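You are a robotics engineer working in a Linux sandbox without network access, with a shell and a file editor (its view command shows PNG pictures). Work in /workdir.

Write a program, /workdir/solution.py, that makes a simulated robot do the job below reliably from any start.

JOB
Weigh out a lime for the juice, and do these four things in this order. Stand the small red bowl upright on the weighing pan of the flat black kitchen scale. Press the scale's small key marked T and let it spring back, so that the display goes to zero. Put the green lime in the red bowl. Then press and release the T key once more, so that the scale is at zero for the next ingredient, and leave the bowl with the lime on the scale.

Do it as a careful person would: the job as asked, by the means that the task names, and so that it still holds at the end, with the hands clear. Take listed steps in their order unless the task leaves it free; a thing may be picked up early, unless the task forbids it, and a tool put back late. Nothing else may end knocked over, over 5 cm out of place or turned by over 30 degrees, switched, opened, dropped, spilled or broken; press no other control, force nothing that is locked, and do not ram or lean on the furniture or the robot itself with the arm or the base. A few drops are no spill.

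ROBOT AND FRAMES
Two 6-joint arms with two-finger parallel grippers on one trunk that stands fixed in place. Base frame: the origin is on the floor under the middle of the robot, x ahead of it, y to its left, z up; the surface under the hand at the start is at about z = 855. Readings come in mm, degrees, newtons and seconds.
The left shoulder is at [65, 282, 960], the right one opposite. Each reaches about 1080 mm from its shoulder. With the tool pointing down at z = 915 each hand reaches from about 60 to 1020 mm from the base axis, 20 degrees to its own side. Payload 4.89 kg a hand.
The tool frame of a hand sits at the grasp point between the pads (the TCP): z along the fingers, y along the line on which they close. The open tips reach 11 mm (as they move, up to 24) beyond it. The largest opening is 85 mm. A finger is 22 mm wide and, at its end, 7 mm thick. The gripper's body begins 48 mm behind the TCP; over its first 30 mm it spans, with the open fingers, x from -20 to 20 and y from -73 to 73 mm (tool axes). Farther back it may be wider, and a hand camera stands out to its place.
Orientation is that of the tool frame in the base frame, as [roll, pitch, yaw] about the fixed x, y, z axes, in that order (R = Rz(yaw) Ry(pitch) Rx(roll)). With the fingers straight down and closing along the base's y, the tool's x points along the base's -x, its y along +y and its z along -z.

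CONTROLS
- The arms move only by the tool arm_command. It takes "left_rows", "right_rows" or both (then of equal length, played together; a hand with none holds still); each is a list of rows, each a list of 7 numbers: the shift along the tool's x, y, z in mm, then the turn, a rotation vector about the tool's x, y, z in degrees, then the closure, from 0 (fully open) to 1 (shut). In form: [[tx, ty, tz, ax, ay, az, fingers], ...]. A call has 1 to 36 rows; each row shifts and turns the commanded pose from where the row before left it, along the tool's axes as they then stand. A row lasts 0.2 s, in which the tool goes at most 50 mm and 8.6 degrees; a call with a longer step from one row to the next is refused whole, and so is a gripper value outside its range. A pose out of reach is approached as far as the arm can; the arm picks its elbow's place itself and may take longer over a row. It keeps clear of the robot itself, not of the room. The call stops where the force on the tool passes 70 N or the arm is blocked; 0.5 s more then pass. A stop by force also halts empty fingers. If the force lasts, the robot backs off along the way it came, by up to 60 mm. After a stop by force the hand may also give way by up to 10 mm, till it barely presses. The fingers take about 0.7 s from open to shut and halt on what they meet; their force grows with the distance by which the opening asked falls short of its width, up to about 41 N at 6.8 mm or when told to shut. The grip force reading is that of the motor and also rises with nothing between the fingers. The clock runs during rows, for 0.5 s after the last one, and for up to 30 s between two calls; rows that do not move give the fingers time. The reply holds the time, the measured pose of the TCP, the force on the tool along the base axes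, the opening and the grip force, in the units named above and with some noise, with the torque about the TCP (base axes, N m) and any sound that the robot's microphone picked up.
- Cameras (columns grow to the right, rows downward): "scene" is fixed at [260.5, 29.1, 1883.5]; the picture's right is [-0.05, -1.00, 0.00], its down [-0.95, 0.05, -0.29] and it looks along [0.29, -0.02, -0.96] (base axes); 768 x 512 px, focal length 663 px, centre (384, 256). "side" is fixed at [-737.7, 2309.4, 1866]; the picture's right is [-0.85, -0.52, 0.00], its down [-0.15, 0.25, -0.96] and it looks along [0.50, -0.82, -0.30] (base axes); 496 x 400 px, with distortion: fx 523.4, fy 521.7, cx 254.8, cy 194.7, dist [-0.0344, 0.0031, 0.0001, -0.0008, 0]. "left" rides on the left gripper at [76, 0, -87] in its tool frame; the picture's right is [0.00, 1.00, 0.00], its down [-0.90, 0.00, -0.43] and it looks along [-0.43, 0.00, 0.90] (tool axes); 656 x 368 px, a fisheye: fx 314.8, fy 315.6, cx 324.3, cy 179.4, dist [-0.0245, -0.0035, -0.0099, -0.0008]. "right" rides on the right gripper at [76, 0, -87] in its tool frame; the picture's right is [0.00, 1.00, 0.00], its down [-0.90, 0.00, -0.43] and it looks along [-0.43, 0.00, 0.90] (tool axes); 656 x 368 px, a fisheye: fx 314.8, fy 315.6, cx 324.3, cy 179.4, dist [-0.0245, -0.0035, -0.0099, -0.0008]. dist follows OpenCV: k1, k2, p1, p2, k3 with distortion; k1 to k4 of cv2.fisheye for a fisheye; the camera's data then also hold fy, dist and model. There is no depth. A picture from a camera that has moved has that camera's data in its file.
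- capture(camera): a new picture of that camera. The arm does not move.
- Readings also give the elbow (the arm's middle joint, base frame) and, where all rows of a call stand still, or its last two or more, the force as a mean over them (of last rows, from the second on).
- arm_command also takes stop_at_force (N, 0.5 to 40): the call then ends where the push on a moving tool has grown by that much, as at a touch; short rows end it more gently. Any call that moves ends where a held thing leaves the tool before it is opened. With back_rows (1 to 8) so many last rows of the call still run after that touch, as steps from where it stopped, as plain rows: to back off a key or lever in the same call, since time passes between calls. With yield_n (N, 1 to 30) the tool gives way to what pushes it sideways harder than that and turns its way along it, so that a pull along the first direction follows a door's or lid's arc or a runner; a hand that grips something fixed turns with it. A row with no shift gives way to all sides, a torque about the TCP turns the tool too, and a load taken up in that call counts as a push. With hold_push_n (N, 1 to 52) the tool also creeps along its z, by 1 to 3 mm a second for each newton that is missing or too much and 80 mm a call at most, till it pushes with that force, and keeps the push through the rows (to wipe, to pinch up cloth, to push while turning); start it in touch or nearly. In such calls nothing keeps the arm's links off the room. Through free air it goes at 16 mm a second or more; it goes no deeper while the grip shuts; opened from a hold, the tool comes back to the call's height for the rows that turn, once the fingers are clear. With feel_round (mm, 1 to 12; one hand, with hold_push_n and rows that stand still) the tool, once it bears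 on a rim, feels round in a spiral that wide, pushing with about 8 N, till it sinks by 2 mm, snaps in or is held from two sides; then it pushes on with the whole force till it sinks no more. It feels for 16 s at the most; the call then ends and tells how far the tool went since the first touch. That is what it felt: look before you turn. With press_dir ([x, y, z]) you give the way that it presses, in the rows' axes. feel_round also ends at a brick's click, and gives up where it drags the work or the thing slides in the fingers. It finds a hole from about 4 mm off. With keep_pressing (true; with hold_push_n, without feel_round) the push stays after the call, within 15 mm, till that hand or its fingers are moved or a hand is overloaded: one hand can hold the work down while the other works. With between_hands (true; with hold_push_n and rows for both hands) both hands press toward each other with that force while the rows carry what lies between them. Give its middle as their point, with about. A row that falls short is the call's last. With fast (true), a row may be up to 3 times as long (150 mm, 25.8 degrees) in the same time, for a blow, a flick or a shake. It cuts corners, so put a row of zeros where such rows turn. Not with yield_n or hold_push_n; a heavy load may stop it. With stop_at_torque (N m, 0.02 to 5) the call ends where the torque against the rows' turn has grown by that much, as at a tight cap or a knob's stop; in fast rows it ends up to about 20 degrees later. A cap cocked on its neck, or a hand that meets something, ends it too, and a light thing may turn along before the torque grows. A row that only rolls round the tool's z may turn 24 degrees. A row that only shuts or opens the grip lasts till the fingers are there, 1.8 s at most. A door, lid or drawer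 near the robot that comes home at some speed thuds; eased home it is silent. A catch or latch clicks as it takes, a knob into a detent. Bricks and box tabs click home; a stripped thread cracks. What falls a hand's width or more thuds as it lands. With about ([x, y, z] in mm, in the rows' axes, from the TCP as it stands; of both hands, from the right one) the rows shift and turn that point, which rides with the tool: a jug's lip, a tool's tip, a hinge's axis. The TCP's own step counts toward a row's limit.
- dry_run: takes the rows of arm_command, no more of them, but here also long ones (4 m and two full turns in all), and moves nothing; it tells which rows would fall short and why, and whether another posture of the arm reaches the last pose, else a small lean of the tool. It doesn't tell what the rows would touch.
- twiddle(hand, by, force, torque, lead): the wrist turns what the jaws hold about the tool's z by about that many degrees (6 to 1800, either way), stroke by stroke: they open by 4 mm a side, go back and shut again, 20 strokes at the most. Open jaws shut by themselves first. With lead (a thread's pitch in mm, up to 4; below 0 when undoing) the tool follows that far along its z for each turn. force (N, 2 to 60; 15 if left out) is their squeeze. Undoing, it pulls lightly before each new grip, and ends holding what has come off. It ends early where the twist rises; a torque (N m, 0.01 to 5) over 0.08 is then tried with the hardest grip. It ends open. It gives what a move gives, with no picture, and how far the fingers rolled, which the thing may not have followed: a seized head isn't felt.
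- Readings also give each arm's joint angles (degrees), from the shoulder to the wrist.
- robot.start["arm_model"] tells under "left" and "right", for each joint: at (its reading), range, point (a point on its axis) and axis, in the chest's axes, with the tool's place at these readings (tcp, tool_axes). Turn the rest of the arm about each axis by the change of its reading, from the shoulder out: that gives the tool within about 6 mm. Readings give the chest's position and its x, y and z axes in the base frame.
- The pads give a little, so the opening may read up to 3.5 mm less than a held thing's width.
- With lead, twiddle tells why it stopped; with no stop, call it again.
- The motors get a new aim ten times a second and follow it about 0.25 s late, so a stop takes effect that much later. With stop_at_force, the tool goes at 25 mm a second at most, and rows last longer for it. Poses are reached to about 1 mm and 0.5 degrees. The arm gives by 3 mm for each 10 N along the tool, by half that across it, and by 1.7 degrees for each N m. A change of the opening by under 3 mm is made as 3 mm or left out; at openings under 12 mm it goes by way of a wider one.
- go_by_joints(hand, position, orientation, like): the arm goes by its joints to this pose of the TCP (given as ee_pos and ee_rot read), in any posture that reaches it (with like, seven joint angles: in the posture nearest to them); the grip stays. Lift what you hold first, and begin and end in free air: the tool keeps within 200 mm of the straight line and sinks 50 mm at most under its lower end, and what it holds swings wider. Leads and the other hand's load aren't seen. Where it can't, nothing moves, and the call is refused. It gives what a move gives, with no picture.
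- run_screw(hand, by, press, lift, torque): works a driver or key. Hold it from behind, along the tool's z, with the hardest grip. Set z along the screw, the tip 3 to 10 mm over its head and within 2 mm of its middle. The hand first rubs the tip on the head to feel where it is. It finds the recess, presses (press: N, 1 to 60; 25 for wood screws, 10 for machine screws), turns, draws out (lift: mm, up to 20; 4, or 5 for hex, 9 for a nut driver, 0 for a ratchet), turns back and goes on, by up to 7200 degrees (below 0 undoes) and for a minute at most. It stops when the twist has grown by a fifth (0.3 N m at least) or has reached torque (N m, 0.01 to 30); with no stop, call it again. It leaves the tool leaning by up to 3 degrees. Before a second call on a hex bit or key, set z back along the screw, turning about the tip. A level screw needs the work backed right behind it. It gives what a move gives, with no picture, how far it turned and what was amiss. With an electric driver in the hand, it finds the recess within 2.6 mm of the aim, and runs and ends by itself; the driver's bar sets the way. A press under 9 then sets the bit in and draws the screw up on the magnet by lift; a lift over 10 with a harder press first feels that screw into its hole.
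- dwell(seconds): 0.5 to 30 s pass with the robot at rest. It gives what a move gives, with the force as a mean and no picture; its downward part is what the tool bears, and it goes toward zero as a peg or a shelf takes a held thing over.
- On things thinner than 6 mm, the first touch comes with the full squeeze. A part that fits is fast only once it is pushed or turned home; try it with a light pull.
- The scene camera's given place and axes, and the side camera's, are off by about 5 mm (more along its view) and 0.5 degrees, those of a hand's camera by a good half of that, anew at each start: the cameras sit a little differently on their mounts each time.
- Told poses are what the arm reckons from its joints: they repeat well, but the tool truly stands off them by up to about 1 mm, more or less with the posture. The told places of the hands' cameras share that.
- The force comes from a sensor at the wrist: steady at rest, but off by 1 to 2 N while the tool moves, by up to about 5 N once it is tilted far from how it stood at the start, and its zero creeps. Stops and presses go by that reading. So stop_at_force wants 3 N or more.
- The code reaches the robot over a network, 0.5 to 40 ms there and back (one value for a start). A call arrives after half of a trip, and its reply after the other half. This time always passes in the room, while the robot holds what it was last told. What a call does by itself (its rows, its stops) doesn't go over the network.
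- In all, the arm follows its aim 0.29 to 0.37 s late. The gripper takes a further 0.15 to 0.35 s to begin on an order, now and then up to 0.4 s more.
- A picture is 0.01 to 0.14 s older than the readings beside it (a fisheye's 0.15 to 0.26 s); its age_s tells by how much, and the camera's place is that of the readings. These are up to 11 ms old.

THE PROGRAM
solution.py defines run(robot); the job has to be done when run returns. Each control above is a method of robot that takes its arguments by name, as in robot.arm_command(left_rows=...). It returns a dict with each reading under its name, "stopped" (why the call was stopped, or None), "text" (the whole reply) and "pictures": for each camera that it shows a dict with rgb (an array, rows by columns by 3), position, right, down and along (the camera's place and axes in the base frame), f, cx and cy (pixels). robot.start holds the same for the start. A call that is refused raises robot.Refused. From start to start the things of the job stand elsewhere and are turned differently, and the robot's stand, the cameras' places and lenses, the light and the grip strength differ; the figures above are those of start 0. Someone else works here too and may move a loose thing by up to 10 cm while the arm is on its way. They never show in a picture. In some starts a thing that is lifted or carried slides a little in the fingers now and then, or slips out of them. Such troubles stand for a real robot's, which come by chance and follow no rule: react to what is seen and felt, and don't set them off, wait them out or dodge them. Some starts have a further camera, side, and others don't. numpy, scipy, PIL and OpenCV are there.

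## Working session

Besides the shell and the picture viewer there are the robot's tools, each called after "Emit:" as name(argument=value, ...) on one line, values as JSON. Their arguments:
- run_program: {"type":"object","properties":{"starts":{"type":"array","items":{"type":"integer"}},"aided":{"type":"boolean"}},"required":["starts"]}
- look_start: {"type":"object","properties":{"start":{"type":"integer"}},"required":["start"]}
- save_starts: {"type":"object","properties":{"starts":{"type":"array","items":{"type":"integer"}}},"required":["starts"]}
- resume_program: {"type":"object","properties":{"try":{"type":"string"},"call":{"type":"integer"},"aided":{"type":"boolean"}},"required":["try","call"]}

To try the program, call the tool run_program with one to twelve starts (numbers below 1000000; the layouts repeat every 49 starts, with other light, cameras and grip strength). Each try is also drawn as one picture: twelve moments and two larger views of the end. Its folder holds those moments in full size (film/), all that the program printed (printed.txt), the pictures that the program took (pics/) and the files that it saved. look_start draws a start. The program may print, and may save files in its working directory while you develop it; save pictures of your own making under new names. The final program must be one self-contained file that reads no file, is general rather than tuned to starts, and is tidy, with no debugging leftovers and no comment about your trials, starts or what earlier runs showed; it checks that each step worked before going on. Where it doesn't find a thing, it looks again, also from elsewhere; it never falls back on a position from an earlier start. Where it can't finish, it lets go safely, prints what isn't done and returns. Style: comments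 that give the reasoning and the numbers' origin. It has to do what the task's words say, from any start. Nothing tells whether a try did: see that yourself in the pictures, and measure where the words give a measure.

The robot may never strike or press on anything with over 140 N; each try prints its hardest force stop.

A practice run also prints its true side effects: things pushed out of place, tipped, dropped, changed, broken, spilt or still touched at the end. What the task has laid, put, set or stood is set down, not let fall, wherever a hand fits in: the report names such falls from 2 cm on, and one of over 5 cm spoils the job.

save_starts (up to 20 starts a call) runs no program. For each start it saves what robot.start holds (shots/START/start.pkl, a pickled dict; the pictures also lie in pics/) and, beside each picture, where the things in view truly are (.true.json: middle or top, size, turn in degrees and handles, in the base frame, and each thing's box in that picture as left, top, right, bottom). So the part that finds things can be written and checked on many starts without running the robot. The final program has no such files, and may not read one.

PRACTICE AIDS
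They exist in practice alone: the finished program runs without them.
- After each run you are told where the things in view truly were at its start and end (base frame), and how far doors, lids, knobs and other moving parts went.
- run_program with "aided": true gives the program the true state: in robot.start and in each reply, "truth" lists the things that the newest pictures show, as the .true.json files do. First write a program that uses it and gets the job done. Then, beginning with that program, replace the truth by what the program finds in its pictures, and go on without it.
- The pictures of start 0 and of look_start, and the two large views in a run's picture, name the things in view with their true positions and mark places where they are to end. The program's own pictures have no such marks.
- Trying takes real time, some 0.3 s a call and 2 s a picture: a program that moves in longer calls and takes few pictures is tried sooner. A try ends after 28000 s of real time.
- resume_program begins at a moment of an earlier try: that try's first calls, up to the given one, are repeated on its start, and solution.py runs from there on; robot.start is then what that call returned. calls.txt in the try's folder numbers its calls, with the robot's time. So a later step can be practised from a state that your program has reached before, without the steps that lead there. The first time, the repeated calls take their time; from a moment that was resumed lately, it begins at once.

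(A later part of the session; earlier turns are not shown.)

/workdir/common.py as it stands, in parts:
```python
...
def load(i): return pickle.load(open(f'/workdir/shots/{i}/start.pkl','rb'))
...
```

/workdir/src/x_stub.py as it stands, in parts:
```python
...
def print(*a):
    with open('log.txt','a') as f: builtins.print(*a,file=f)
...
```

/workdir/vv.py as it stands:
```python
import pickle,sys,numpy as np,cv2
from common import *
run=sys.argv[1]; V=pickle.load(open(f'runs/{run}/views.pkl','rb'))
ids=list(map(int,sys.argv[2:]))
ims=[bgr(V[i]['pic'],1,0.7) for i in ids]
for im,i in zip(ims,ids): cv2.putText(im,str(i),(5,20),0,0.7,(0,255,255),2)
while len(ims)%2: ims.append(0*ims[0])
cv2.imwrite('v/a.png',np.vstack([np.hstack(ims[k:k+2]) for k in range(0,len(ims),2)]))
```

Emit:
run_program(starts=[62,73,88,87,96,85,70,76], aided=true)

```text
start 62: the program ran to its end; ended at 195 s after 82 calls; force stops 0; side effects: wooden turner was pushed out of place; wooden spoon was pushed out of place; picture: runs/008_start62/film.png
truly, at the start (base frame, mm): dip bowl middle [935.0, 362.0, 871.0], turned 12.0 degrees; kitchen scale pan top [698.0, -330.0, 873.0], turned -90.0 degrees; kitchen scale tare button middle [594.0, -385.0, 874.0], slid to -0.0 (shut 0.0, open 2.0); lime middle [667.0, -147.0, 876.0], turned 89.0 degrees; wooden turner middle [771.0, 390.0, 1012.0], turned -90.0 degrees; wooden spoon middle [781.0, 372.0, 1000.0], turned -85.0 degrees; wooden spoon middle [758.0, 407.0, 1016.0], turned -90.0 degrees; blender jar middle [773.0, 93.0, 1126.0], turned -70.0 degrees; utensil holder middle [772.0, 390.0, 940.0], turned -90.0 degrees; blender dial middle [668.0, 98.0, 930.0], turned to 0.0 degrees (shut 0.0, open 90.0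); blender lid middle [765.0, 115.0, 1244.0], turned -70.0 degrees; blender base middle [765.0, 115.0, 947.0], turned -80.0 degrees; juicer dial middle [752.0, 471.0, 925.0], turned to 0.0 degrees (shut 0.0, open 60.0); carrot piece middle [596.0, -150.0, 870.0], turned -90.0 degrees; pastry brush middle [890.0, 235.0, 915.0], turned -90.0 degrees; carrot piece middle [596.0, -110.0, 870.0], turned -90.0 degrees
truly, at the end (base frame, mm): dip bowl middle [695.0, -329.0, 889.0], turned -56.0 degrees; kitchen scale pan top [698.0, -330.0, 873.0], turned -90.0 degrees; kitchen scale tare button middle [594.0, -385.0, 874.0], slid to -0.0 (shut 0.0, open 2.0); lime middle [687.0, -313.0, 897.0], turned 31.0 degrees; blender dial middle [668.0, 98.0, 930.0], turned to 0.0 degrees (shut 0.0, open 90.0); blender jar middle [773.0, 93.0, 1126.0], turned -70.0 degrees; jam cabinet door middle [682.0, -623.0, 1308.0], turned to 0.0 degrees (shut 0.0, open 92.0); blender lid middle [765.0, 115.0, 1244.0], turned -70.0 degrees; jam jar middle [744.0, -563.0, 1227.0], turned -123.0 degrees; wooden spoon middle [789.0, 371.0, 1000.0], turned -147.0 degrees; wooden turner middle [794.0, 387.0, 1011.0], turned -135.0 degrees; caramel jar middle [744.0, -668.0, 1220.0], turned -108.0 degrees; wooden spoon middle [787.0, 404.0, 1012.0], turned -101.0 degrees; blender base middle [765.0, 115.0, 947.0], turned -80.0 degrees; mug middle [743.0, 310.0, 1391.0], turned -115.0 degrees; mug middle [750.0, 201.0, 1389.0], turned -125.0 degrees
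truly, parts that move: kitchen scale tare button slides from 0 (shut) to 2 (open) mm: -0 at the start, -0 to 1.5 on the way, -0 at the end; blender dial turns from 0 (shut) to 90 (open) degrees: 0 at the start, 0 to 0 on the way, 0 at the end; juicer dial turns from 0 (shut) to 60 (open) degrees: 0 at the start, 0 to 0 on the way, 0 at the end; jam cabinet door turns from 0 (shut) to 92 (open) degrees: 0 at the start, 0 to 0 on the way, 0 at the end; linen drawer slides from 0 (shut) to 300 (open) mm: 0 at the start, 0 to 0 on the way, 0 at the end

start 73: the program ran to its end; ended at 190 s after 65 calls; force stops 0; side effects: none; picture: runs/008_start73/film.png
truly, at the start (base frame, mm): dip bowl middle [355.0, 922.0, 871.0], turned -65.0 degrees; kitchen scale pan top [692.0, 296.0, 873.0], turned -45.0 degrees; kitchen scale tare button middle [657.0, 183.0, 874.0], slid to -0.0 (shut 0.0, open 2.0); lime middle [532.0, 417.0, 876.0], turned 139.0 degrees; blender dial middle [367.0, 576.0, 930.0], turned to 0.0 degrees (shut 0.0, open 90.0); blender jar middle [445.0, 648.0, 1126.0], turned -25.0 degrees; blender lid middle [424.0, 658.0, 1244.0], turned -25.0 degrees; carrot piece middle [436.0, 407.0, 870.0], turned -45.0 degrees; blender base middle [424.0, 658.0, 947.0], turned -35.0 degrees; carrot piece middle [464.0, 379.0, 870.0], turned -45.0 degrees; carrot piece middle [492.0, 351.0, 870.0], turned -45.0 degrees; herb tea box middle [481.0, 582.0, 1381.0], turned -38.0 degrees; mug middle [353.0, 708.0, 1389.0], turned -80.0 degrees; anise tea box middle [577.0, 475.0, 1381.0], turned -47.0 degrees; wooden spoon middle [254.0, 850.0, 1000.0], turned -40.0 degrees; wooden turner middle [234.0, 856.0, 1012.0], turned -45.0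 degrees
truly, at the end (base frame, mm): dip bowl middle [646.0, 255.0, 889.0], turned -167.0 degrees; kitchen scale pan top [692.0, 296.0, 873.0], turned -45.0 degrees; kitchen scale tare button middle [657.0, 183.0, 874.0], slid to -0.0 (shut 0.0, open 2.0); lime middle [663.0, 259.0, 898.0], turned 125.0 degrees
truly, parts that move: kitchen scale tare button slides from 0 (shut) to 2 (open) mm: -0 at the start, -0 to 1.5 on the way, -0 at the end; blender dial turns from 0 (shut) to 90 (open) degrees: 0 at the start, 0 to 0 on the way, 0 at the end; jam cabinet door turns from 0 (shut) to 92 (open) degrees: 0 at the start, 0 to 0 on the way, 0 at the end; spice cabinet door turns from 0 (shut) to 92 (open) degrees: 0 at the start, 0 to 0 on the way, 0 at the end; juicer dial turns from 0 (shut) to 60 (open) degrees: 0 at the start, 0 to 0 on the way, 0 at the end; linen drawer slides from 0 (shut) to 300 (open) mm: 0 at the start, 0 to 0 on the way, 0 at the end

start 88: the program ran to its end; ended at 75 s after 30 calls; force stops 0; side effects: none; picture: runs/008_start88/film.png
truly, at the start (base frame, mm): dip bowl middle [880.0, -357.0, 871.0], turned -135.0 degrees; kitchen scale pan top [296.0, -691.0, 873.0], turned -135.0 degrees; kitchen scale tare button middle [183.0, -657.0, 874.0], slid to -0.0 (shut 0.0, open 2.0); lime middle [516.0, -510.0, 876.0], turned -42.0 degrees; carrot piece middle [351.0, -492.0, 870.0], turned -135.0 degrees; carrot piece middle [379.0, -464.0, 870.0], turned -135.0 degrees; carrot piece middle [407.0, -436.0, 870.0], turned -135.0 degrees; anise tea box middle [476.0, -577.0, 1381.0], turned -137.0 degrees; blender jar middle [648.0, -445.0, 1126.0], turned -115.0 degrees; blender dial middle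 [577.0, -367.0, 930.0], turned to 0.0 degrees (shut 0.0, open 90.0); kitchen scale middle [283.0, -679.0, 864.0], turned -135.0 degrees; chilli jar middle [345.0, -710.0, 1388.0], turned -142.0 degrees; blender lid middle [658.0, -424.0, 1244.0], turned -115.0 degrees; herb tea box middle [582.0, -481.0, 1381.0], turned -128.0 degrees; anise tea box middle [540.0, -644.0, 1381.0], turned -137.0 degrees; turmeric jar middle [307.0, -755.0, 1388.0], turned -97.0 degrees
truly, at the end (base frame, mm): dip bowl middle [892.0, -359.0, 871.0], turned -122.0 degrees; wooden spoon middle [850.0, -254.0, 1000.0], turned -130.0 degrees; wooden turner middle [856.0, -234.0, 1012.0], turned -135.0 degrees; wooden spoon middle [860.0, -213.0, 1016.0], turned -134.0 degrees; utensil holder middle [857.0, -235.0, 940.0], turned -135.0 degrees; blender base middle [658.0, -424.0, 947.0], turned -125.0 degrees; blender jar middle [648.0, -445.0, 1126.0], turned -115.0 degrees; blender dial middle [577.0, -367.0, 930.0], turned to 0.0 degrees (shut 0.0, open 90.0); pastry brush middle [831.0, -428.0, 915.0], turned -135.0 degrees; juicer dial middle [900.0, -163.0, 925.0], turned to 0.0 degrees (shut 0.0, open 60.0); egg turner middle [884.0, -474.0, 1135.0], turned -135.0 degrees; slotted turner middle [975.0, -383.0, 1130.0], turned -135.0 degrees; serving fork middle [930.0, -429.0, 1160.0], turned -135.0 degrees; blender lid middle [658.0, -424.0, 1244.0], turned -115.0 degrees; serving spoon middle [1021.0, -337.0, 1136.0], turned -135.0 degrees; juicer middle [987.0, -114.0, 1015.0], turned -115.0 degrees
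truly, parts that move: kitchen scale tare button slides from 0 (shut) to 2 (open) mm: -0 at the start, -0 to -0 on the way, -0 at the end; blender dial turns from 0 (shut) to 90 (open) degrees: 0 at the start, 0 to 0 on the way, 0 at the end; juicer dial turns from 0 (shut) to 60 (open) degrees: 0 at the start, 0 to 0 on the way, 0 at the end

start 87: the program ran to its end; ended at 137 s after 65 calls; force stops 0; side effects: none; picture: runs/008_start87/film.png
truly, at the start (base frame, mm): dip bowl middle [937.0, 356.0, 871.0], turned -1.0 degrees; kitchen scale pan top [698.0, -330.0, 873.0], turned -90.0 degrees; kitchen scale tare button middle [594.0, -385.0, 874.0], slid to -0.0 (shut 0.0, open 2.0); lime middle [691.0, -151.0, 876.0], turned -20.0 degrees; carrot piece middle [596.0, -150.0, 870.0], turned -90.0 degrees; kitchen scale middle [680.0, -330.0, 864.0], turned -90.0 degrees; carrot piece middle [596.0, -110.0, 870.0], turned -90.0 degrees; carrot piece middle [596.0, -70.0, 870.0], turned -90.0 degrees; jam jar middle [744.0, -563.0, 1227.0], turned -123.0 degrees; chilli jar middle [746.0, -308.0, 1388.0], turned -97.0 degrees; cumin jar middle [750.0, -240.0, 1388.0], turned -142.0 degrees; evaporated milk tin middle [744.0, -564.0, 905.0], turned -80.0 degrees; anise tea box middle [744.0, -122.0, 1381.0], turned -92.0 degrees; juicer dial middle [752.0, 471.0, 925.0], turned to 0.0 degrees (shut 0.0, open 60.0); juicer pusher middle [800.0, 575.0, 1134.0], turned -90.0 degrees; wooden spoon middle [758.0, 407.0, 1016.0], turned -90.0 degrees
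truly, at the end (base frame, mm): dip bowl middle [696.0, -327.0, 889.0], turned -69.0 degrees; kitchen scale pan top [698.0, -330.0, 873.0], turned -90.0 degrees; kitchen scale tare button middle [594.0, -385.0, 874.0], slid to -0.0 (shut 0.0, open 2.0); lime middle [693.0, -310.0, 898.0], turned -118.0 degrees; blender dial middle [667.0, 98.0, 930.0], turned to 0.0 degrees (shut 0.0, open 90.0); blender jar middle [773.0, 93.0, 1126.0], turned -70.0 degrees; wooden turner middle [770.0, 390.0, 1012.0], turned -90.0 degrees; jam cabinet door middle [682.0, -622.0, 1308.0], turned to 0.0 degrees (shut 0.0, open 92.0); wooden spoon middle [758.0, 407.0, 1016.0], turned -89.0 degrees; wooden spoon middle [781.0, 372.0, 1000.0], turned -85.0 degrees; blender lid middle [765.0, 115.0, 1244.0], turned -70.0 degrees; jam jar middle [744.0, -563.0, 1227.0], turned -123.0 degrees; blender base middle [765.0, 115.0, 947.0], turned -80.0 degrees; mug middle [743.0, 310.0, 1391.0], turned -115.0 degrees; mug middle [750.0, 201.0, 1389.0], turned -125.0 degrees; utensil holder middle [772.0, 390.0, 940.0], turned -90.0 degrees
truly, parts that move: kitchen scale tare button slides from 0 (shut) to 2 (open) mm: -0 at the start, -0 to 1.5 on the way, -0 at the end; juicer dial turns from 0 (shut) to 60 (open) degrees: 0 at the start, 0 to 0 on the way, 0 at the end; jam cabinet door turns from 0 (shut) to 92 (open) degrees: 0 at the start, 0 to 0 on the way, 0 at the end; blender dial turns from 0 (shut) to 90 (open) degrees: 0 at the start, 0 to 0 on the way, 0 at the end; tin cabinet door turns from 0 (shut) to 92 (open) degrees: 0 at the start, 0 to 0 on the way, 0 at the end; linen drawer slides from 0 (shut) to 300 (open) mm: 0 at the start, 0 to 0 on the way, 0 at the end

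start 96: the program ran to its end; ended at 127 s after 63 calls; force stops 0; side effects: none; picture: runs/008_start96/film.png
truly, at the start (base frame, mm): dip bowl middle [988.0, 375.0, 871.0], turned 168.0 degrees; kitchen scale pan top [748.0, -280.0, 873.0], turned -90.0 degrees; kitchen scale tare button middle [644.0, -335.0, 874.0], slid to -0.0 (shut 0.0, open 2.0); lime middle [720.0, -75.0, 876.0], turned 152.0 degrees; carrot piece middle [646.0, -100.0, 870.0], turned -90.0 degrees; carrot piece middle [646.0, -60.0, 870.0], turned -90.0 degrees; blender dial middle [717.0, 148.0, 930.0], turned to 0.0 degrees (shut 0.0, open 90.0); carrot piece middle [646.0, -20.0, 870.0], turned -90.0 degrees; blender jar middle [823.0, 143.0, 1126.0], turned -70.0 degrees; kitchen scale middle [730.0, -280.0, 864.0], turned -90.0 degrees; blender lid middle [815.0, 165.0, 1244.0], turned -70.0 degrees; cumin jar middle [800.0, -190.0, 1388.0], turned -142.0 degrees; wooden turner middle [820.0, 440.0, 1012.0], turned -90.0 degrees; anise tea box middle [794.0, -72.0, 1381.0], turned -92.0 degrees; wooden spoon middle [808.0, 457.0, 1016.0], turned -90.0 degrees; blender base middle [815.0, 165.0, 947.0], turned -80.0 degrees
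truly, at the end (base frame, mm): dip bowl middle [746.0, -276.0, 889.0], turned 73.0 degrees; kitchen scale pan top [748.0, -280.0, 873.0], turned -90.0 degrees; kitchen scale tare button middle [644.0, -335.0, 874.0], slid to -0.0 (shut 0.0, open 2.0); lime middle [740.0, -259.0, 898.0], turned 70.0 degrees; blender dial middle [717.0, 148.0, 930.0], turned to 0.0 degrees (shut 0.0, open 90.0); blender jar middle [823.0, 143.0, 1126.0], turned -70.0 degrees; jam cabinet door middle [732.0, -572.0, 1308.0], turned to 0.0 degrees (shut 0.0, open 92.0); blender lid middle [815.0, 165.0, 1244.0], turned -70.0 degrees; jam jar middle [794.0, -513.0, 1227.0], turned -123.0 degrees; caramel jar middle [794.0, -618.0, 1220.0], turned -108.0 degrees; wooden turner middle [820.0, 440.0, 1012.0], turned -90.0 degrees; wooden spoon middle [808.0, 457.0, 1016.0], turned -89.0 degrees; blender base middle [815.0, 165.0, 947.0], turned -80.0 degrees; carrot piece middle [646.0, -20.0, 870.0], turned -90.0 degrees; evaporated milk tin middle [794.0, -514.0, 905.0], turned -80.0 degrees; honey jar middle [794.0, -716.0, 1222.0], turned -57.0 degrees
truly, parts that move: kitchen scale tare button slides from 0 (shut) to 2 (open) mm: -0 at the start, -0 to 1.5 on the way, -0 at the end; blender dial turns from 0 (shut) to 90 (open) degrees: 0 at the start, 0 to 0 on the way, 0 at the end; juicer dial turns from 0 (shut) to 60 (open) degrees: 0 at the start, 0 to 0 on the way, 0 at the end; linen drawer slides from 0 (shut) to 300 (open) mm: 0 at the start, 0 to 0 on the way, 0 at the end; jam cabinet door turns from 0 (shut) to 92 (open) degrees: 0 at the start, 0 to 0 on the way, 0 at the end

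start 85: the program ran to its end; ended at 140 s after 64 calls; force stops 0; side effects: none; picture: runs/008_start85/film.png
truly, at the start (base frame, mm): dip bowl middle [930.0, 451.0, 871.0], turned 91.0 degrees; kitchen scale pan top [698.0, -230.0, 873.0], turned -90.0 degrees; kitchen scale tare button middle [594.0, -285.0, 874.0], slid to -0.0 (shut 0.0, open 2.0); lime middle [703.0, -43.0, 876.0], turned 12.0 degrees; carrot piece middle [596.0, -50.0, 870.0], turned -90.0 degrees; kitchen scale middle [680.0, -230.0, 864.0], turned -90.0 degrees; carrot piece middle [596.0, -10.0, 870.0], turned -90.0 degrees; carrot piece middle [596.0, 30.0, 870.0], turned -90.0 degrees; turmeric jar middle [751.0, -267.0, 1388.0], turned -52.0 degrees; oregano jar middle [742.0, -334.0, 1388.0], turned -130.0 degrees; anise tea box middle [744.0, -22.0, 1381.0], turned -92.0 degrees; chilli jar middle [816.0, -205.0, 1388.0], turned -120.0 degrees; cumin jar middle [823.0, -140.0, 1388.0], turned -96.0 degrees; wooden spoon middle [758.0, 507.0, 1016.0], turned -90.0 degrees; jam cabinet door middle [682.0, -523.0, 1308.0], turned to 0.0 degrees (shut 0.0, open 92.0); juicer dial middle [752.0, 571.0, 925.0], turned to 0.0 degrees (shut 0.0, open 60.0)
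truly, at the end (base frame, mm): dip bowl middle [699.0, -228.0, 889.0], turned -12.0 degrees; kitchen scale pan top [698.0, -230.0, 873.0], turned -90.0 degrees; kitchen scale tare button middle [594.0, -285.0, 874.0], slid to -0.0 (shut 0.0, open 2.0); lime middle [681.0, -225.0, 897.0], turned -94.0 degrees; wooden turner middle [771.0, 490.0, 1012.0], turned -90.0 degrees; wooden spoon middle [758.0, 507.0, 1016.0], turned -89.0 degrees; wooden spoon middle [781.0, 472.0, 1000.0], turned -85.0 degrees; jam cabinet door middle [682.0, -523.0, 1308.0], turned to 0.0 degrees (shut 0.0, open 92.0); caramel jar middle [744.0, -568.0, 1220.0], turned -108.0 degrees; blender jar middle [773.0, 193.0, 1126.0], turned -70.0 degrees; utensil holder middle [772.0, 490.0, 940.0], turned -90.0 degrees; blender dial middle [668.0, 198.0, 930.0], turned to 0.0 degrees (shut 0.0, open 90.0); blender lid middle [765.0, 215.0, 1244.0], turned -70.0 degrees; mug middle [743.0, 410.0, 1391.0], turned -115.0 degrees; juicer dial middle [752.0, 571.0, 925.0], turned to 0.0 degrees (shut 0.0, open 60.0); honey jar middle [744.0, -666.0, 1222.0], turned -57.0 degrees
truly, parts that move: kitchen scale tare button slides from 0 (shut) to 2 (open) mm: -0 at the start, -0 to 1.6 on the way, -0 at the end; jam cabinet door turns from 0 (shut) to 92 (open) degrees: 0 at the start, 0 to 0 on the way, 0 at the end; juicer dial turns from 0 (shut) to 60 (open) degrees: 0 at the start, 0 to 0 on the way, 0 at the end; blender dial turns from 0 (shut) to 90 (open) degrees: 0 at the start, 0 to 0 on the way, 0 at the end; linen drawer slides from 0 (shut) to 300 (open) mm: 0 at the start, 0 to 0 on the way, 0 at the end

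start 70: the program ran to its end; ended at 150 s after 68 calls; force stops 0; side effects: none; picture: runs/008_start70/film.png
truly, at the start (base frame, mm): dip bowl middle [982.0, 442.0, 871.0], turned 33.0 degrees; kitchen scale pan top [748.0, -230.0, 873.0], turned -90.0 degrees; kitchen scale tare button middle [644.0, -285.0, 874.0], slid to -0.0 (shut 0.0, open 2.0); lime middle [771.0, 65.0, 876.0], turned -45.0 degrees; wooden spoon middle [808.0, 507.0, 1016.0], turned -90.0 degrees; wooden turner middle [821.0, 490.0, 1012.0], turned -90.0 degrees; wooden spoon middle [831.0, 472.0, 1000.0], turned -85.0 degrees; carrot piece middle [646.0, -50.0, 870.0], turned -90.0 degrees; carrot piece middle [646.0, -10.0, 870.0], turned -90.0 degrees; utensil holder middle [822.0, 490.0, 940.0], turned -90.0 degrees; carrot piece middle [646.0, 30.0, 870.0], turned -90.0 degrees; blender dial middle [718.0, 198.0, 930.0], turned to 0.0 degrees (shut 0.0, open 90.0); juicer dial middle [802.0, 571.0, 925.0], turned to 0.0 degrees (shut 0.0, open 60.0); blender jar middle [823.0, 193.0, 1126.0], turned -70.0 degrees; kitchen scale middle [730.0, -230.0, 864.0], turned -90.0 degrees; blender base middle [815.0, 215.0, 947.0], turned -80.0 degrees
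truly, at the end (base frame, mm): dip bowl middle [746.0, -222.0, 889.0], turned -75.0 degrees; kitchen scale pan top [748.0, -230.0, 873.0], turned -90.0 degrees; kitchen scale tare button middle [644.0, -285.0, 874.0], slid to -0.0 (shut 0.0, open 2.0); lime middle [735.0, -209.0, 897.0], turned -123.0 degrees; jam cabinet door middle [732.0, -523.0, 1308.0], turned to 0.0 degrees (shut 0.0, open 92.0); jam jar middle [794.0, -463.0, 1227.0], turned -123.0 degrees; caramel jar middle [794.0, -568.0, 1220.0], turned -108.0 degrees; blender dial middle [718.0, 198.0, 930.0], turned to 0.0 degrees (shut 0.0, open 90.0); blender jar middle [823.0, 193.0, 1126.0], turned -70.0 degrees; blender lid middle [815.0, 215.0, 1244.0], turned -70.0 degrees; wooden turner middle [821.0, 490.0, 1012.0], turned -90.0 degrees; wooden spoon middle [808.0, 507.0, 1016.0], turned -89.0 degrees; wooden spoon middle [831.0, 472.0, 1000.0], turned -85.0 degrees; evaporated milk tin middle [794.0, -464.0, 905.0], turned -80.0 degrees; evaporated milk tin middle [795.0, -566.0, 905.0], turned -154.0 degrees; tin cabinet door middle [732.0, -751.0, 1308.0], turned to 0.0 degrees (shut 0.0, open 92.0)
truly, parts that move: kitchen scale tare button slides from 0 (shut) to 2 (open) mm: -0 at the start, -0 to 1.5 on the way, -0 at the end; blender dial turns from 0 (shut) to 90 (open) degrees: 0 at the start, 0 to 0 on the way, 0 at the end; juicer dial turns from 0 (shut) to 60 (open) degrees: 0 at the start, 0 to 0 on the way, 0 at the end; jam cabinet door turns from 0 (shut) to 92 (open) degrees: 0 at the start, 0 to 0 on the way, 0 at the end; linen drawer slides from 0 (shut) to 300 (open) mm: 0 at the start, 0 to 0 on the way, 0 at the end; tin cabinet door turns from 0 (shut) to 92 (open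) degrees: 0 at the start, 0 to 0 on the way, 0 at the end

start 76: the program ran to its end; ended at 134 s after 64 calls; force stops 0; side effects: none; picture: runs/008_start76/film.png
truly, at the start (base frame, mm): dip bowl middle [928.0, 437.0, 871.0], turned 59.0 degrees; kitchen scale pan top [698.0, -230.0, 873.0], turned -90.0 degrees; kitchen scale tare button middle [594.0, -285.0, 874.0], slid to -0.0 (shut 0.0, open 2.0); lime middle [703.0, 46.0, 876.0], turned 14.0 degrees; carrot piece middle [596.0, -50.0, 870.0], turned -90.0 degrees; carrot piece middle [596.0, -10.0, 870.0], turned -90.0 degrees; carrot piece middle [596.0, 30.0, 870.0], turned -90.0 degrees; kitchen scale middle [680.0, -230.0, 864.0], turned -90.0 degrees; cumin jar middle [750.0, -140.0, 1388.0], turned -142.0 degrees; anise tea box middle [744.0, -22.0, 1381.0], turned -92.0 degrees; cumin jar middle [823.0, -140.0, 1388.0], turned -96.0 degrees; chilli jar middle [816.0, -205.0, 1388.0], turned -120.0 degrees; oregano jar middle [743.0, -334.0, 1388.0], turned -130.0 degrees; blender dial middle [667.0, 198.0, 930.0], turned to 0.0 degrees (shut 0.0, open 90.0); blender jar middle [773.0, 193.0, 1126.0], turned -70.0 degrees; turmeric jar middle [825.0, -270.0, 1388.0], turned -32.0 degrees
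truly, at the end (base frame, mm): dip bowl middle [692.0, -231.0, 889.0], turned -18.0 degrees; kitchen scale pan top [698.0, -230.0, 873.0], turned -90.0 degrees; kitchen scale tare button middle [594.0, -285.0, 874.0], slid to -0.0 (shut 0.0, open 2.0); lime middle [690.0, -214.0, 898.0], turned -106.0 degrees; wooden turner middle [770.0, 490.0, 1012.0], turned -90.0 degrees; wooden spoon middle [758.0, 507.0, 1016.0], turned -89.0 degrees; wooden spoon middle [781.0, 472.0, 1000.0], turned -85.0 degrees; jam cabinet door middle [682.0, -522.0, 1308.0], turned to 0.0 degrees (shut 0.0, open 92.0); caramel jar middle [744.0, -568.0, 1220.0], turned -108.0 degrees; blender jar middle [773.0, 193.0, 1126.0], turned -70.0 degrees; utensil holder middle [772.0, 490.0, 940.0], turned -90.0 degrees; blender dial middle [667.0, 198.0, 930.0], turned to 0.0 degrees (shut 0.0, open 90.0); blender lid middle [765.0, 215.0, 1244.0], turned -70.0 degrees; mug middle [743.0, 410.0, 1391.0], turned -115.0 degrees; juicer dial middle [752.0, 571.0, 925.0], turned to 0.0 degrees (shut 0.0, open 60.0); honey jar middle [744.0, -666.0, 1222.0], turned -57.0 degrees
truly, parts that move: kitchen scale tare button slides from 0 (shut) to 2 (open) mm: -0 at the start, -0 to 1.6 on the way, -0 at the end; blender dial turns from 0 (shut) to 90 (open) degrees: 0 at the start, 0 to 0 on the way, 0 at the end; jam cabinet door turns from 0 (shut) to 92 (open) degrees: 0 at the start, 0 to 0 on the way, 0 at the end; juicer dial turns from 0 (shut) to 60 (open) degrees: 0 at the start, 0 to 0 on the way, 0 at the end; linen drawer slides from 0 (shut) to 300 (open) mm: 0 at the start, 0 to 0 on the way, 0 at the end
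```

```bash
cd /workdir; cat > lg.sh <<'E'
#!/bin/sh
# compact log of a run
sed -e "s/the force on the tool changed by as much as was asked.*/FORCE/" -e "s/('dip bowl', /B/; s/('lime', /L/; s/('kitchen scale', /S/; s/\.0,/,/g; s/\.0\]/]/g; s/  *\[\]$//; s/stop_at_force/saf/; s/ {} / /" runs/$1/log.txt
E
chmod +x lg.sh; ./lg.sh 008_start62 | head -75 | cut -c1-170
```

```text
    > left 8 85.3 [0.2, -0.8, 0.5]
    > right 3 85.3 [0, -0.2, -0.3]
 look right cost 5
  travel right gap 24.5 len 409
    > right 11 85.3 [1.6, -0.2, -0.3]
   see right [B[935, 362, 871], 0), L[667, -147, 876], 0), S[680, -330, 864], 0)]
 look left cost 5
  travel left gap 24.8 len 375
    > left 12 85.3 [0.7, -0.9, 0.6]
   see left [B[935, 362, 871], 0), L[667, -147, 876], 0), S[680, -330, 864], 0)]
 look left cost 7
  travel left gap 51.6 len 619
    > left 14 85.3 [0.2, -0.8, 0.4]
   see left [B[935, 362, 871], 0), L[667, -147, 876], 0), S[680, -330, 864], 0)]
 look left cost 34
  travel left gap 16.0 len 600
    > left 13 85.3 [-1, -0.5, 0.6]
   see left [B[935, 362, 871], 0), L[667, -147, 876], 0), S[680, -330, 864], 0)]
 pinch left [248.  62.  31.   1.   8.] score 13.3 gap 9.7
  carry bowl left end 22.0 gap -77.6 worst 232
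  carry bowl left end 22.2 gap 6.8 worst 9
 pinch left [170.  60. -33.   1.   9.] score 8.6 gap 6.0
  carry bowl left end 22.0 gap 5.3 worst 39
 pinch left [204.  30.  -4.   1.   5.] score 4.5 gap 5.8
 pinch left [257.  62.  42.  -1.   7.] score 1.7 gap 0.7
  travel right gap 16.0 len 416
    > right 11 85.3 [0.1, -0.3, -0.1]
    > left 3 22.0 [-0.7, -1.1, 0.4]
  approach 220 gap 6.0
    > left 6 22.0 [0.1, -1.5, 1.7]
   see left [B[935, 362, 871], 0), L[667, -147, 876], 0), S[680, -330, 864], 0)]
  approach 45 gap 6.0
    > left 25 22.0 [-1.1, -0.8, 1]
   see left [B[935, 362, 871], 0), L[667, -147, 876], 0), S[680, -330, 864], 0)]
  approach 0 gap 6.0
    > left 9 {'saf': 12.0} 22.0 [-1.7, -1.6, 0.9]
    > left 3 0.0 [-0.9, -2, 1.2]
  gripped 0.0
    > left 3 0.0 [-1.5, -0.7, 0.5]
   see left [B[924, 366, 874], 7), L[667, -147, 876], 0), S[680, -330, 864], 0)]
  predicted [935. 362. 880.] 2.279815970154176
  carry bowl left end 22.0 gap 5.3 worst 43
    > left 24 {'saf': 12.0} 0.0 [-0.8, -1.1, 0.9]
    > left 35 0.0 [1.5, -0.4, 0.9]
   see left [B[915, 367, 871], 0), L[667, -147, 876], 0), S[680, -330, 864], 0)]
  predicted [ 695. -329.  904.] 0.05434066011299297 0.0
    > left 2 {'saf': 4.0} 0.0 [1.6, -0.5, 0.4]
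    > left 24 {'saf': 3.5} 0.0 [2.4, -0.1, 1.4] stopped in row 24 (left hand): FORCE
  set down stopped in row 24 (left hand): FORCE
    > left 3 22.3 [2, -0.2, 4.2]
    > left 5 22.0 [2, 0.4, -0.1]
   see left [B[915, 367, 871], 0), L[667, -147, 876], 0), S[680, -330, 864], 0)]
 look left cost 39
  travel left gap 20.3 len 972
    > left 24 22.0 [-0.3, -1.2, 0.3]
   see left [B[915, 367, 871], 0), L[667, -147, 876], 0), S[680, -330, 864], 0)]
 pinch left [257.  62.  42.   1.   4.] score 17.4 gap 14.6
  carry bowl left end 22.0 gap 14.8 worst 38
    > left 3 22.0 [-0.2, -1.2, 0.2]
  approach 220 gap 14.6
   see left [B[915, 367, 871], 0), L[667, -147, 876], 0), S[680, -330, 864], 0)]
  approach 45 gap 14.6
    > left 23 22.0 [-0.4, -0.9, 0.4]
   see left [B[915, 367, 871], 0), L[667, -147, 876], 0), S[680, -330, 864], 0)]
  approach 0 gap 14.6
    > left 5 22.0 [-0.1, -0.8, 1.7]
    > left 3 5.8 [-0.4, -0.7, 1.7]
  gripped 5.8
    > left 3 5.8 [0.1, -0.5, 0.2]
   see left [B[913, 367, 882], 5), L[667, -147, 876], 0), S[680, -330, 864], 0)]
  predicted [915. 368. 880.] 0.5222425288901366
  carry bowl left end 22.0 gap 14.3 worst 38
    > left 22 5.8 [0.8, -1.5, 0.7]
    > left 21 5.8 [2.7, 1.2, 0.2]
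   see left [B[697, -329, 905], 5), L[667, -147, 876], 0), S[680, -330, 864], 0)]
```

```bash
cd /workdir; ./lg.sh 008_start88 | tail -32 | cut -c1-200; echo; ./lg.sh 008_start73 | grep -A100 "approach 0" | grep -v "^    >" | cut -c1-170
```

```text
   see left [B[892, -359, 871], 0), L[516, -510, 876], 0), S[283, -679, 864], 0)]
  predicted [ 878. -356.  903.] 31.72833298096614
  carry bowl left end 23.0 gap 11.8 worst 17
    > left 26 0.0 [-0.6, 0.5, 0.5]   ['head pan, tilt']
   see left [B[892, -359, 871], 0), L[516, -510, 876], 0), S[283, -679, 864], 0)]
  predicted [ 706. -210.  886.] 0.07007252048820792 0.0
    > left 2 {'saf': 4.0} 0.0 [-0.7, 0.8, 0.5]   ['head pan, tilt']
    > left 24 {'saf': 3.5} 0.0 [-1, 0.2, 0.4]   ['head pan, tilt']
  set down None [ 659.  -239.1  882.4]
    > left 3 22.0 [-0.8, 0.9, 2.8]   ['head pan, tilt']
    > left 6 22.0 [-0.9, 0.8, 0.4]   ['head pan, tilt']
   see left [B[892, -359, 871], 0), L[516, -510, 876], 0), S[283, -679, 864], 0)]
 look left cost 16
  travel left gap 20.4 len 329
    > left 13 22.0 [-0.7, 1.4, -0.4]   ['head pan, tilt']
   see left [B[892, -359, 871], 0), L[516, -510, 876], 0), S[283, -679, 864], 0)]
 pinch right [256.  62. -10.   1.  10.] score 2.7 gap -112.1
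 pinch right [ 91.  61. -26.  -1.  10.] score 2.2 gap -44.9
 pinch right [152.  62.  39.   1.  10.] score 1.4 gap -68.1
 pinch right [135.  53.  41.  -1.   8.] score -0.1 gap -64.3
 pinch left [153.  31.  19.  -1.  10.] score -1.2 gap -21.9
Traceback (most recent call last):
  File "solution.py", line 938, in run
    run2(robot)
    ~~~~^^^^^^^
  File "solution.py", line 947, in run2
    job.move_bowl()
    ~~~~~~~~~~~~~^^
  File "solution.py", line 837, in move_bowl
    raise GiveUp("there is no room to grip the bowl")
<run_path>.GiveUp: there is no room to grip the bowl


  approach 0 gap 14.2
  gripped 6.7
   see left [B[354, 921, 884], 9), L[532, 417, 876], 0), S[679, 283, 864], 0)]
  predicted [355. 923. 883.] 5.429045190500693
  carry bowl left end 20.0 gap 14.5 worst 54
   see left [B[692, 297, 906], 4), L[532, 417, 876], 0), S[679, 283, 864], 0)]
  predicted [693. 296. 905.] 0.4240519074408666 6.7
  set down stopped in row 13 (left hand): FORCE
   see left [B[693, 295, 889], 0), L[532, 417, 876], 0), S[679, 283, 864], 0)]
 look left cost 10
  travel left gap 20.9 len 676
   see left [B[693, 295, 889], 0), L[532, 417, 876], 0), S[679, 283, 864], 0)]
 best left 22.0
  travel left gap 27.2 len 175
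   see left [B[645, 253, 889], 0), L[532, 417, 876], 0), S[679, 283, 864], 0)]
  pressed stopped in row 14 (left hand): FORCE
   see left [B[645, 253, 889], 0), L[532, 417, 876], 0), S[679, 283, 864], 0)]
 best left 17.2
 look left cost 9
  travel left gap 27.8 len 546
   see left [B[645, 253, 889], 0), L[532, 417, 876], 0), S[679, 283, 864], 0)]
  approach 60 gap 13.4
   see left [B[645, 253, 889], 0), L[532, 417, 876], 0), S[679, 283, 864], 0)]
  approach 0 gap 13.4
  gripped 37.1
   see left [B[645, 253, 889], 0), L[532, 417, 883], 1), S[679, 283, 864], 0)]
  carry lime left end 26.0 gap 15.1 worst 11
   see left [B[645, 253, 889], 0), L[645, 252, 913], 12), S[679, 283, 864], 0)]
  set down stopped in row 10 (left hand): FORCE
   see left [B[646, 255, 889], 0), L[663, 259, 898], 58), S[679, 283, 864], 0)]
 best left 19.5
  travel left gap 26.9 len 116
   see left [B[646, 255, 889], 0), L[663, 259, 898], 58), S[679, 283, 864], 0)]
  pressed stopped in row 14 (left hand): FORCE
   see left [B[646, 255, 889], 0), L[663, 259, 898], 58), S[679, 283, 864], 0)]
 look left cost 6
  travel left gap 26.0 len 180
   see left [B[646, 255, 889], 0), L[663, 259, 898], 58), S[679, 283, 864], 0)]
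  travel left gap 65.3 len 808
```

```bash
cd /workdir; python3 - <<'E'
import pickle,numpy as np
for r in ('008_start62','008_start88','008_start73'):
    V=pickle.load(open(f'runs/{r}/views.pkl','rb'))
    for i,v in enumerate(V):
        T={t['name']:t for t in v['truth']}
        print(r[9:],i,v['side'],v['tool'][:3,3].round(),v['width'],[ (n,T[n]['centre'],T[n].get('tilt')) for n in ('dip bowl','utensil holder','wooden turner') if n in T]) if i<(16 if r[9:]=='62' else 12) else 0
E
python3 vv.py 008_start62 4 5 6 7 10 11; cp v/a.png v/b.png; python3 vv.py 008_start88 5 6 7 8
```

```text
62 0 right [ 492. -279. 1159.] 85.3 [('dip bowl', [935.0, 362.0, 871.0], 0), ('utensil holder', [772.0, 390.0, 940.0], 0), ('wooden turner', [771.0, 390.0, 1012.0], 90)]
62 1 left [ 492.  102. 1159.] 85.3 [('dip bowl', [935.0, 362.0, 871.0], 0), ('wooden turner', [771.0, 390.0, 1012.0], 90)]
62 2 left [ 491.  392. 1158.] 85.3 [('dip bowl', [935.0, 362.0, 871.0], 0), ('utensil holder', [772.0, 390.0, 940.0], 0), ('wooden turner', [771.0, 390.0, 1012.0], 90)]
62 3 left [ 673.  295. 1016.] 85.3 [('dip bowl', [935.0, 362.0, 871.0], 0), ('utensil holder', [772.0, 390.0, 940.0], 0), ('wooden turner', [771.0, 390.0, 1012.0], 90)]
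62 4 left [694. 294. 986.] 22.0 [('dip bowl', [935.0, 362.0, 871.0], 0), ('utensil holder', [772.0, 390.0, 940.0], 0), ('wooden turner', [771.0, 390.0, 1012.0], 90)]
62 5 left [897. 334. 923.] 22.0 [('dip bowl', [935.0, 362.0, 871.0], 0), ('utensil holder', [772.0, 390.0, 940.0], 0), ('wooden turner', [771.0, 390.0, 1012.0], 90)]
62 6 left [882. 362. 899.] 0.0 [('dip bowl', [924.0, 366.0, 874.0], 7), ('utensil holder', [779.0, 389.0, 943.0], 4), ('wooden turner', [806.0, 388.0, 1011.0], 103)]
62 7 left [ 695. -277.  925.] 0.0 [('dip bowl', [915.0, 367.0, 871.0], 0)]
62 8 left [ 683. -264.  916.] 22.0 [('dip bowl', [915.0, 367.0, 871.0], 0)]
62 9 left [739. 295. 995.] 22.0 [('dip bowl', [915.0, 367.0, 871.0], 0), ('utensil holder', [773.0, 389.0, 940.0], 0), ('wooden turner', [794.0, 387.0, 1011.0], 100)]
62 10 left [739. 295. 995.] 22.0 [('dip bowl', [915.0, 367.0, 871.0], 0), ('utensil holder', [773.0, 389.0, 940.0], 0), ('wooden turner', [794.0, 387.0, 1011.0], 100)]
62 11 left [859. 297. 917.] 22.0 [('dip bowl', [915.0, 367.0, 871.0], 0), ('utensil holder', [773.0, 389.0, 940.0], 0), ('wooden turner', [794.0, 387.0, 1011.0], 100)]
62 12 left [890. 320. 902.] 5.8 [('dip bowl', [913.0, 367.0, 882.0], 5), ('utensil holder', [773.0, 389.0, 940.0], 0), ('wooden turner', [794.0, 387.0, 1011.0], 100)]
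62 13 left [ 646. -315.  926.] 5.8 [('dip bowl', [697.0, -329.0, 905.0], 5)]
62 14 left [ 638. -297.  927.] 22.0 [('dip bowl', [697.0, -331.0, 889.0], 0)]
62 15 right [ 608. -329. 1030.] 85.3 [('dip bowl', [697.0, -331.0, 889.0], 0), ('wooden turner', [794.0, 387.0, 1011.0], 100)]
88 0 right [ 225. -400. 1072.] 85.1 [('dip bowl', [880.0, -357.0, 871.0], 0)]
88 1 right [ 452. -240. 1157.] 85.1 [('dip bowl', [880.0, -357.0, 871.0], 0), ('wooden turner', [856.0, -233.0, 1012.0], 90)]
88 2 left [ 657.  -37. 1157.] 85.1 [('dip bowl', [880.0, -357.0, 871.0], 0), ('wooden turner', [856.0, -233.0, 1012.0], 90)]
88 3 left [ 741. -221.  986.] 85.1 [('dip bowl', [880.0, -357.0, 871.0], 0), ('utensil holder', [857.0, -235.0, 940.0], 0), ('wooden turner', [856.0, -233.0, 1012.0], 90)]
88 4 left [ 741. -221.  986.] 22.0 [('dip bowl', [880.0, -357.0, 871.0], 0), ('utensil holder', [857.0, -235.0, 940.0], 0), ('wooden turner', [856.0, -233.0, 1012.0], 90)]
88 5 left [ 829. -312.  936.] 22.0 [('dip bowl', [880.0, -357.0, 871.0], 0), ('utensil holder', [857.0, -235.0, 940.0], 0), ('wooden turner', [856.0, -233.0, 1012.0], 90)]
88 6 left [ 825. -326.  898.] 0.0 [('dip bowl', [892.0, -359.0, 871.0], 0), ('utensil holder', [857.0, -235.0, 940.0], 0), ('wooden turner', [856.0, -234.0, 1012.0], 90)]
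88 7 left [ 659. -238.  913.] 0.0 [('dip bowl', [892.0, -359.0, 871.0], 0), ('utensil holder', [857.0, -235.0, 940.0], 0), ('wooden turner', [856.0, -234.0, 1012.0], 90)]
88 8 left [ 649. -246.  905.] 22.0 [('dip bowl', [892.0, -359.0, 871.0], 0), ('utensil holder', [857.0, -235.0, 940.0], 0), ('wooden turner', [856.0, -234.0, 1012.0], 90)]
88 9 left [ 743. -274. 1018.] 22.0 [('dip bowl', [892.0, -359.0, 871.0], 0), ('utensil holder', [857.0, -235.0, 940.0], 0), ('wooden turner', [856.0, -234.0, 1012.0], 90)]
73 0 right [ 510.  185. 1157.] 85.3 [('dip bowl', [355.0, 922.0, 871.0], 0)]
73 1 left [ 295.  414. 1159.] 85.3 [('dip bowl', [355.0, 922.0, 871.0], 0)]
73 2 left [ 129.  418. 1124.] 85.3 [('dip bowl', [355.0, 922.0, 871.0], 0)]
73 3 left [ 224.  730. 1072.] 85.3 [('dip bowl', [355.0, 922.0, 871.0], 0), ('utensil holder', [235.0, 857.0, 940.0], 0), ('wooden turner', [234.0, 856.0, 1012.0], 90)]
73 4 left [201. 733. 926.] 22.3 [('dip bowl', [355.0, 922.0, 871.0], 0), ('utensil holder', [235.0, 857.0, 940.0], 0), ('wooden turner', [234.0, 856.0, 1012.0], 90)]
73 5 left [345. 845. 920.] 22.3 [('dip bowl', [355.0, 922.0, 871.0], 0), ('utensil holder', [235.0, 857.0, 940.0], 0), ('wooden turner', [234.0, 856.0, 1012.0], 90)]
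73 6 left [372. 870. 900.] 6.7 [('dip bowl', [354.0, 921.0, 884.0], 9), ('utensil holder', [235.0, 857.0, 940.0], 0), ('wooden turner', [234.0, 856.0, 1012.0], 90)]
73 7 left [640. 290. 927.] 6.7 [('dip bowl', [692.0, 297.0, 906.0], 4)]
73 8 left [626. 301. 928.] 22.0 [('dip bowl', [693.0, 295.0, 889.0], 0)]
73 9 left [ 628.  233. 1031.] 22.0 [('dip bowl', [693.0, 295.0, 889.0], 0)]
73 10 left [657. 183. 949.] 0.0 [('dip bowl', [645.0, 253.0, 889.0], 0)]
73 11 left [657. 184. 949.] 0.0 [('dip bowl', [645.0, 253.0, 889.0], 0)]
```

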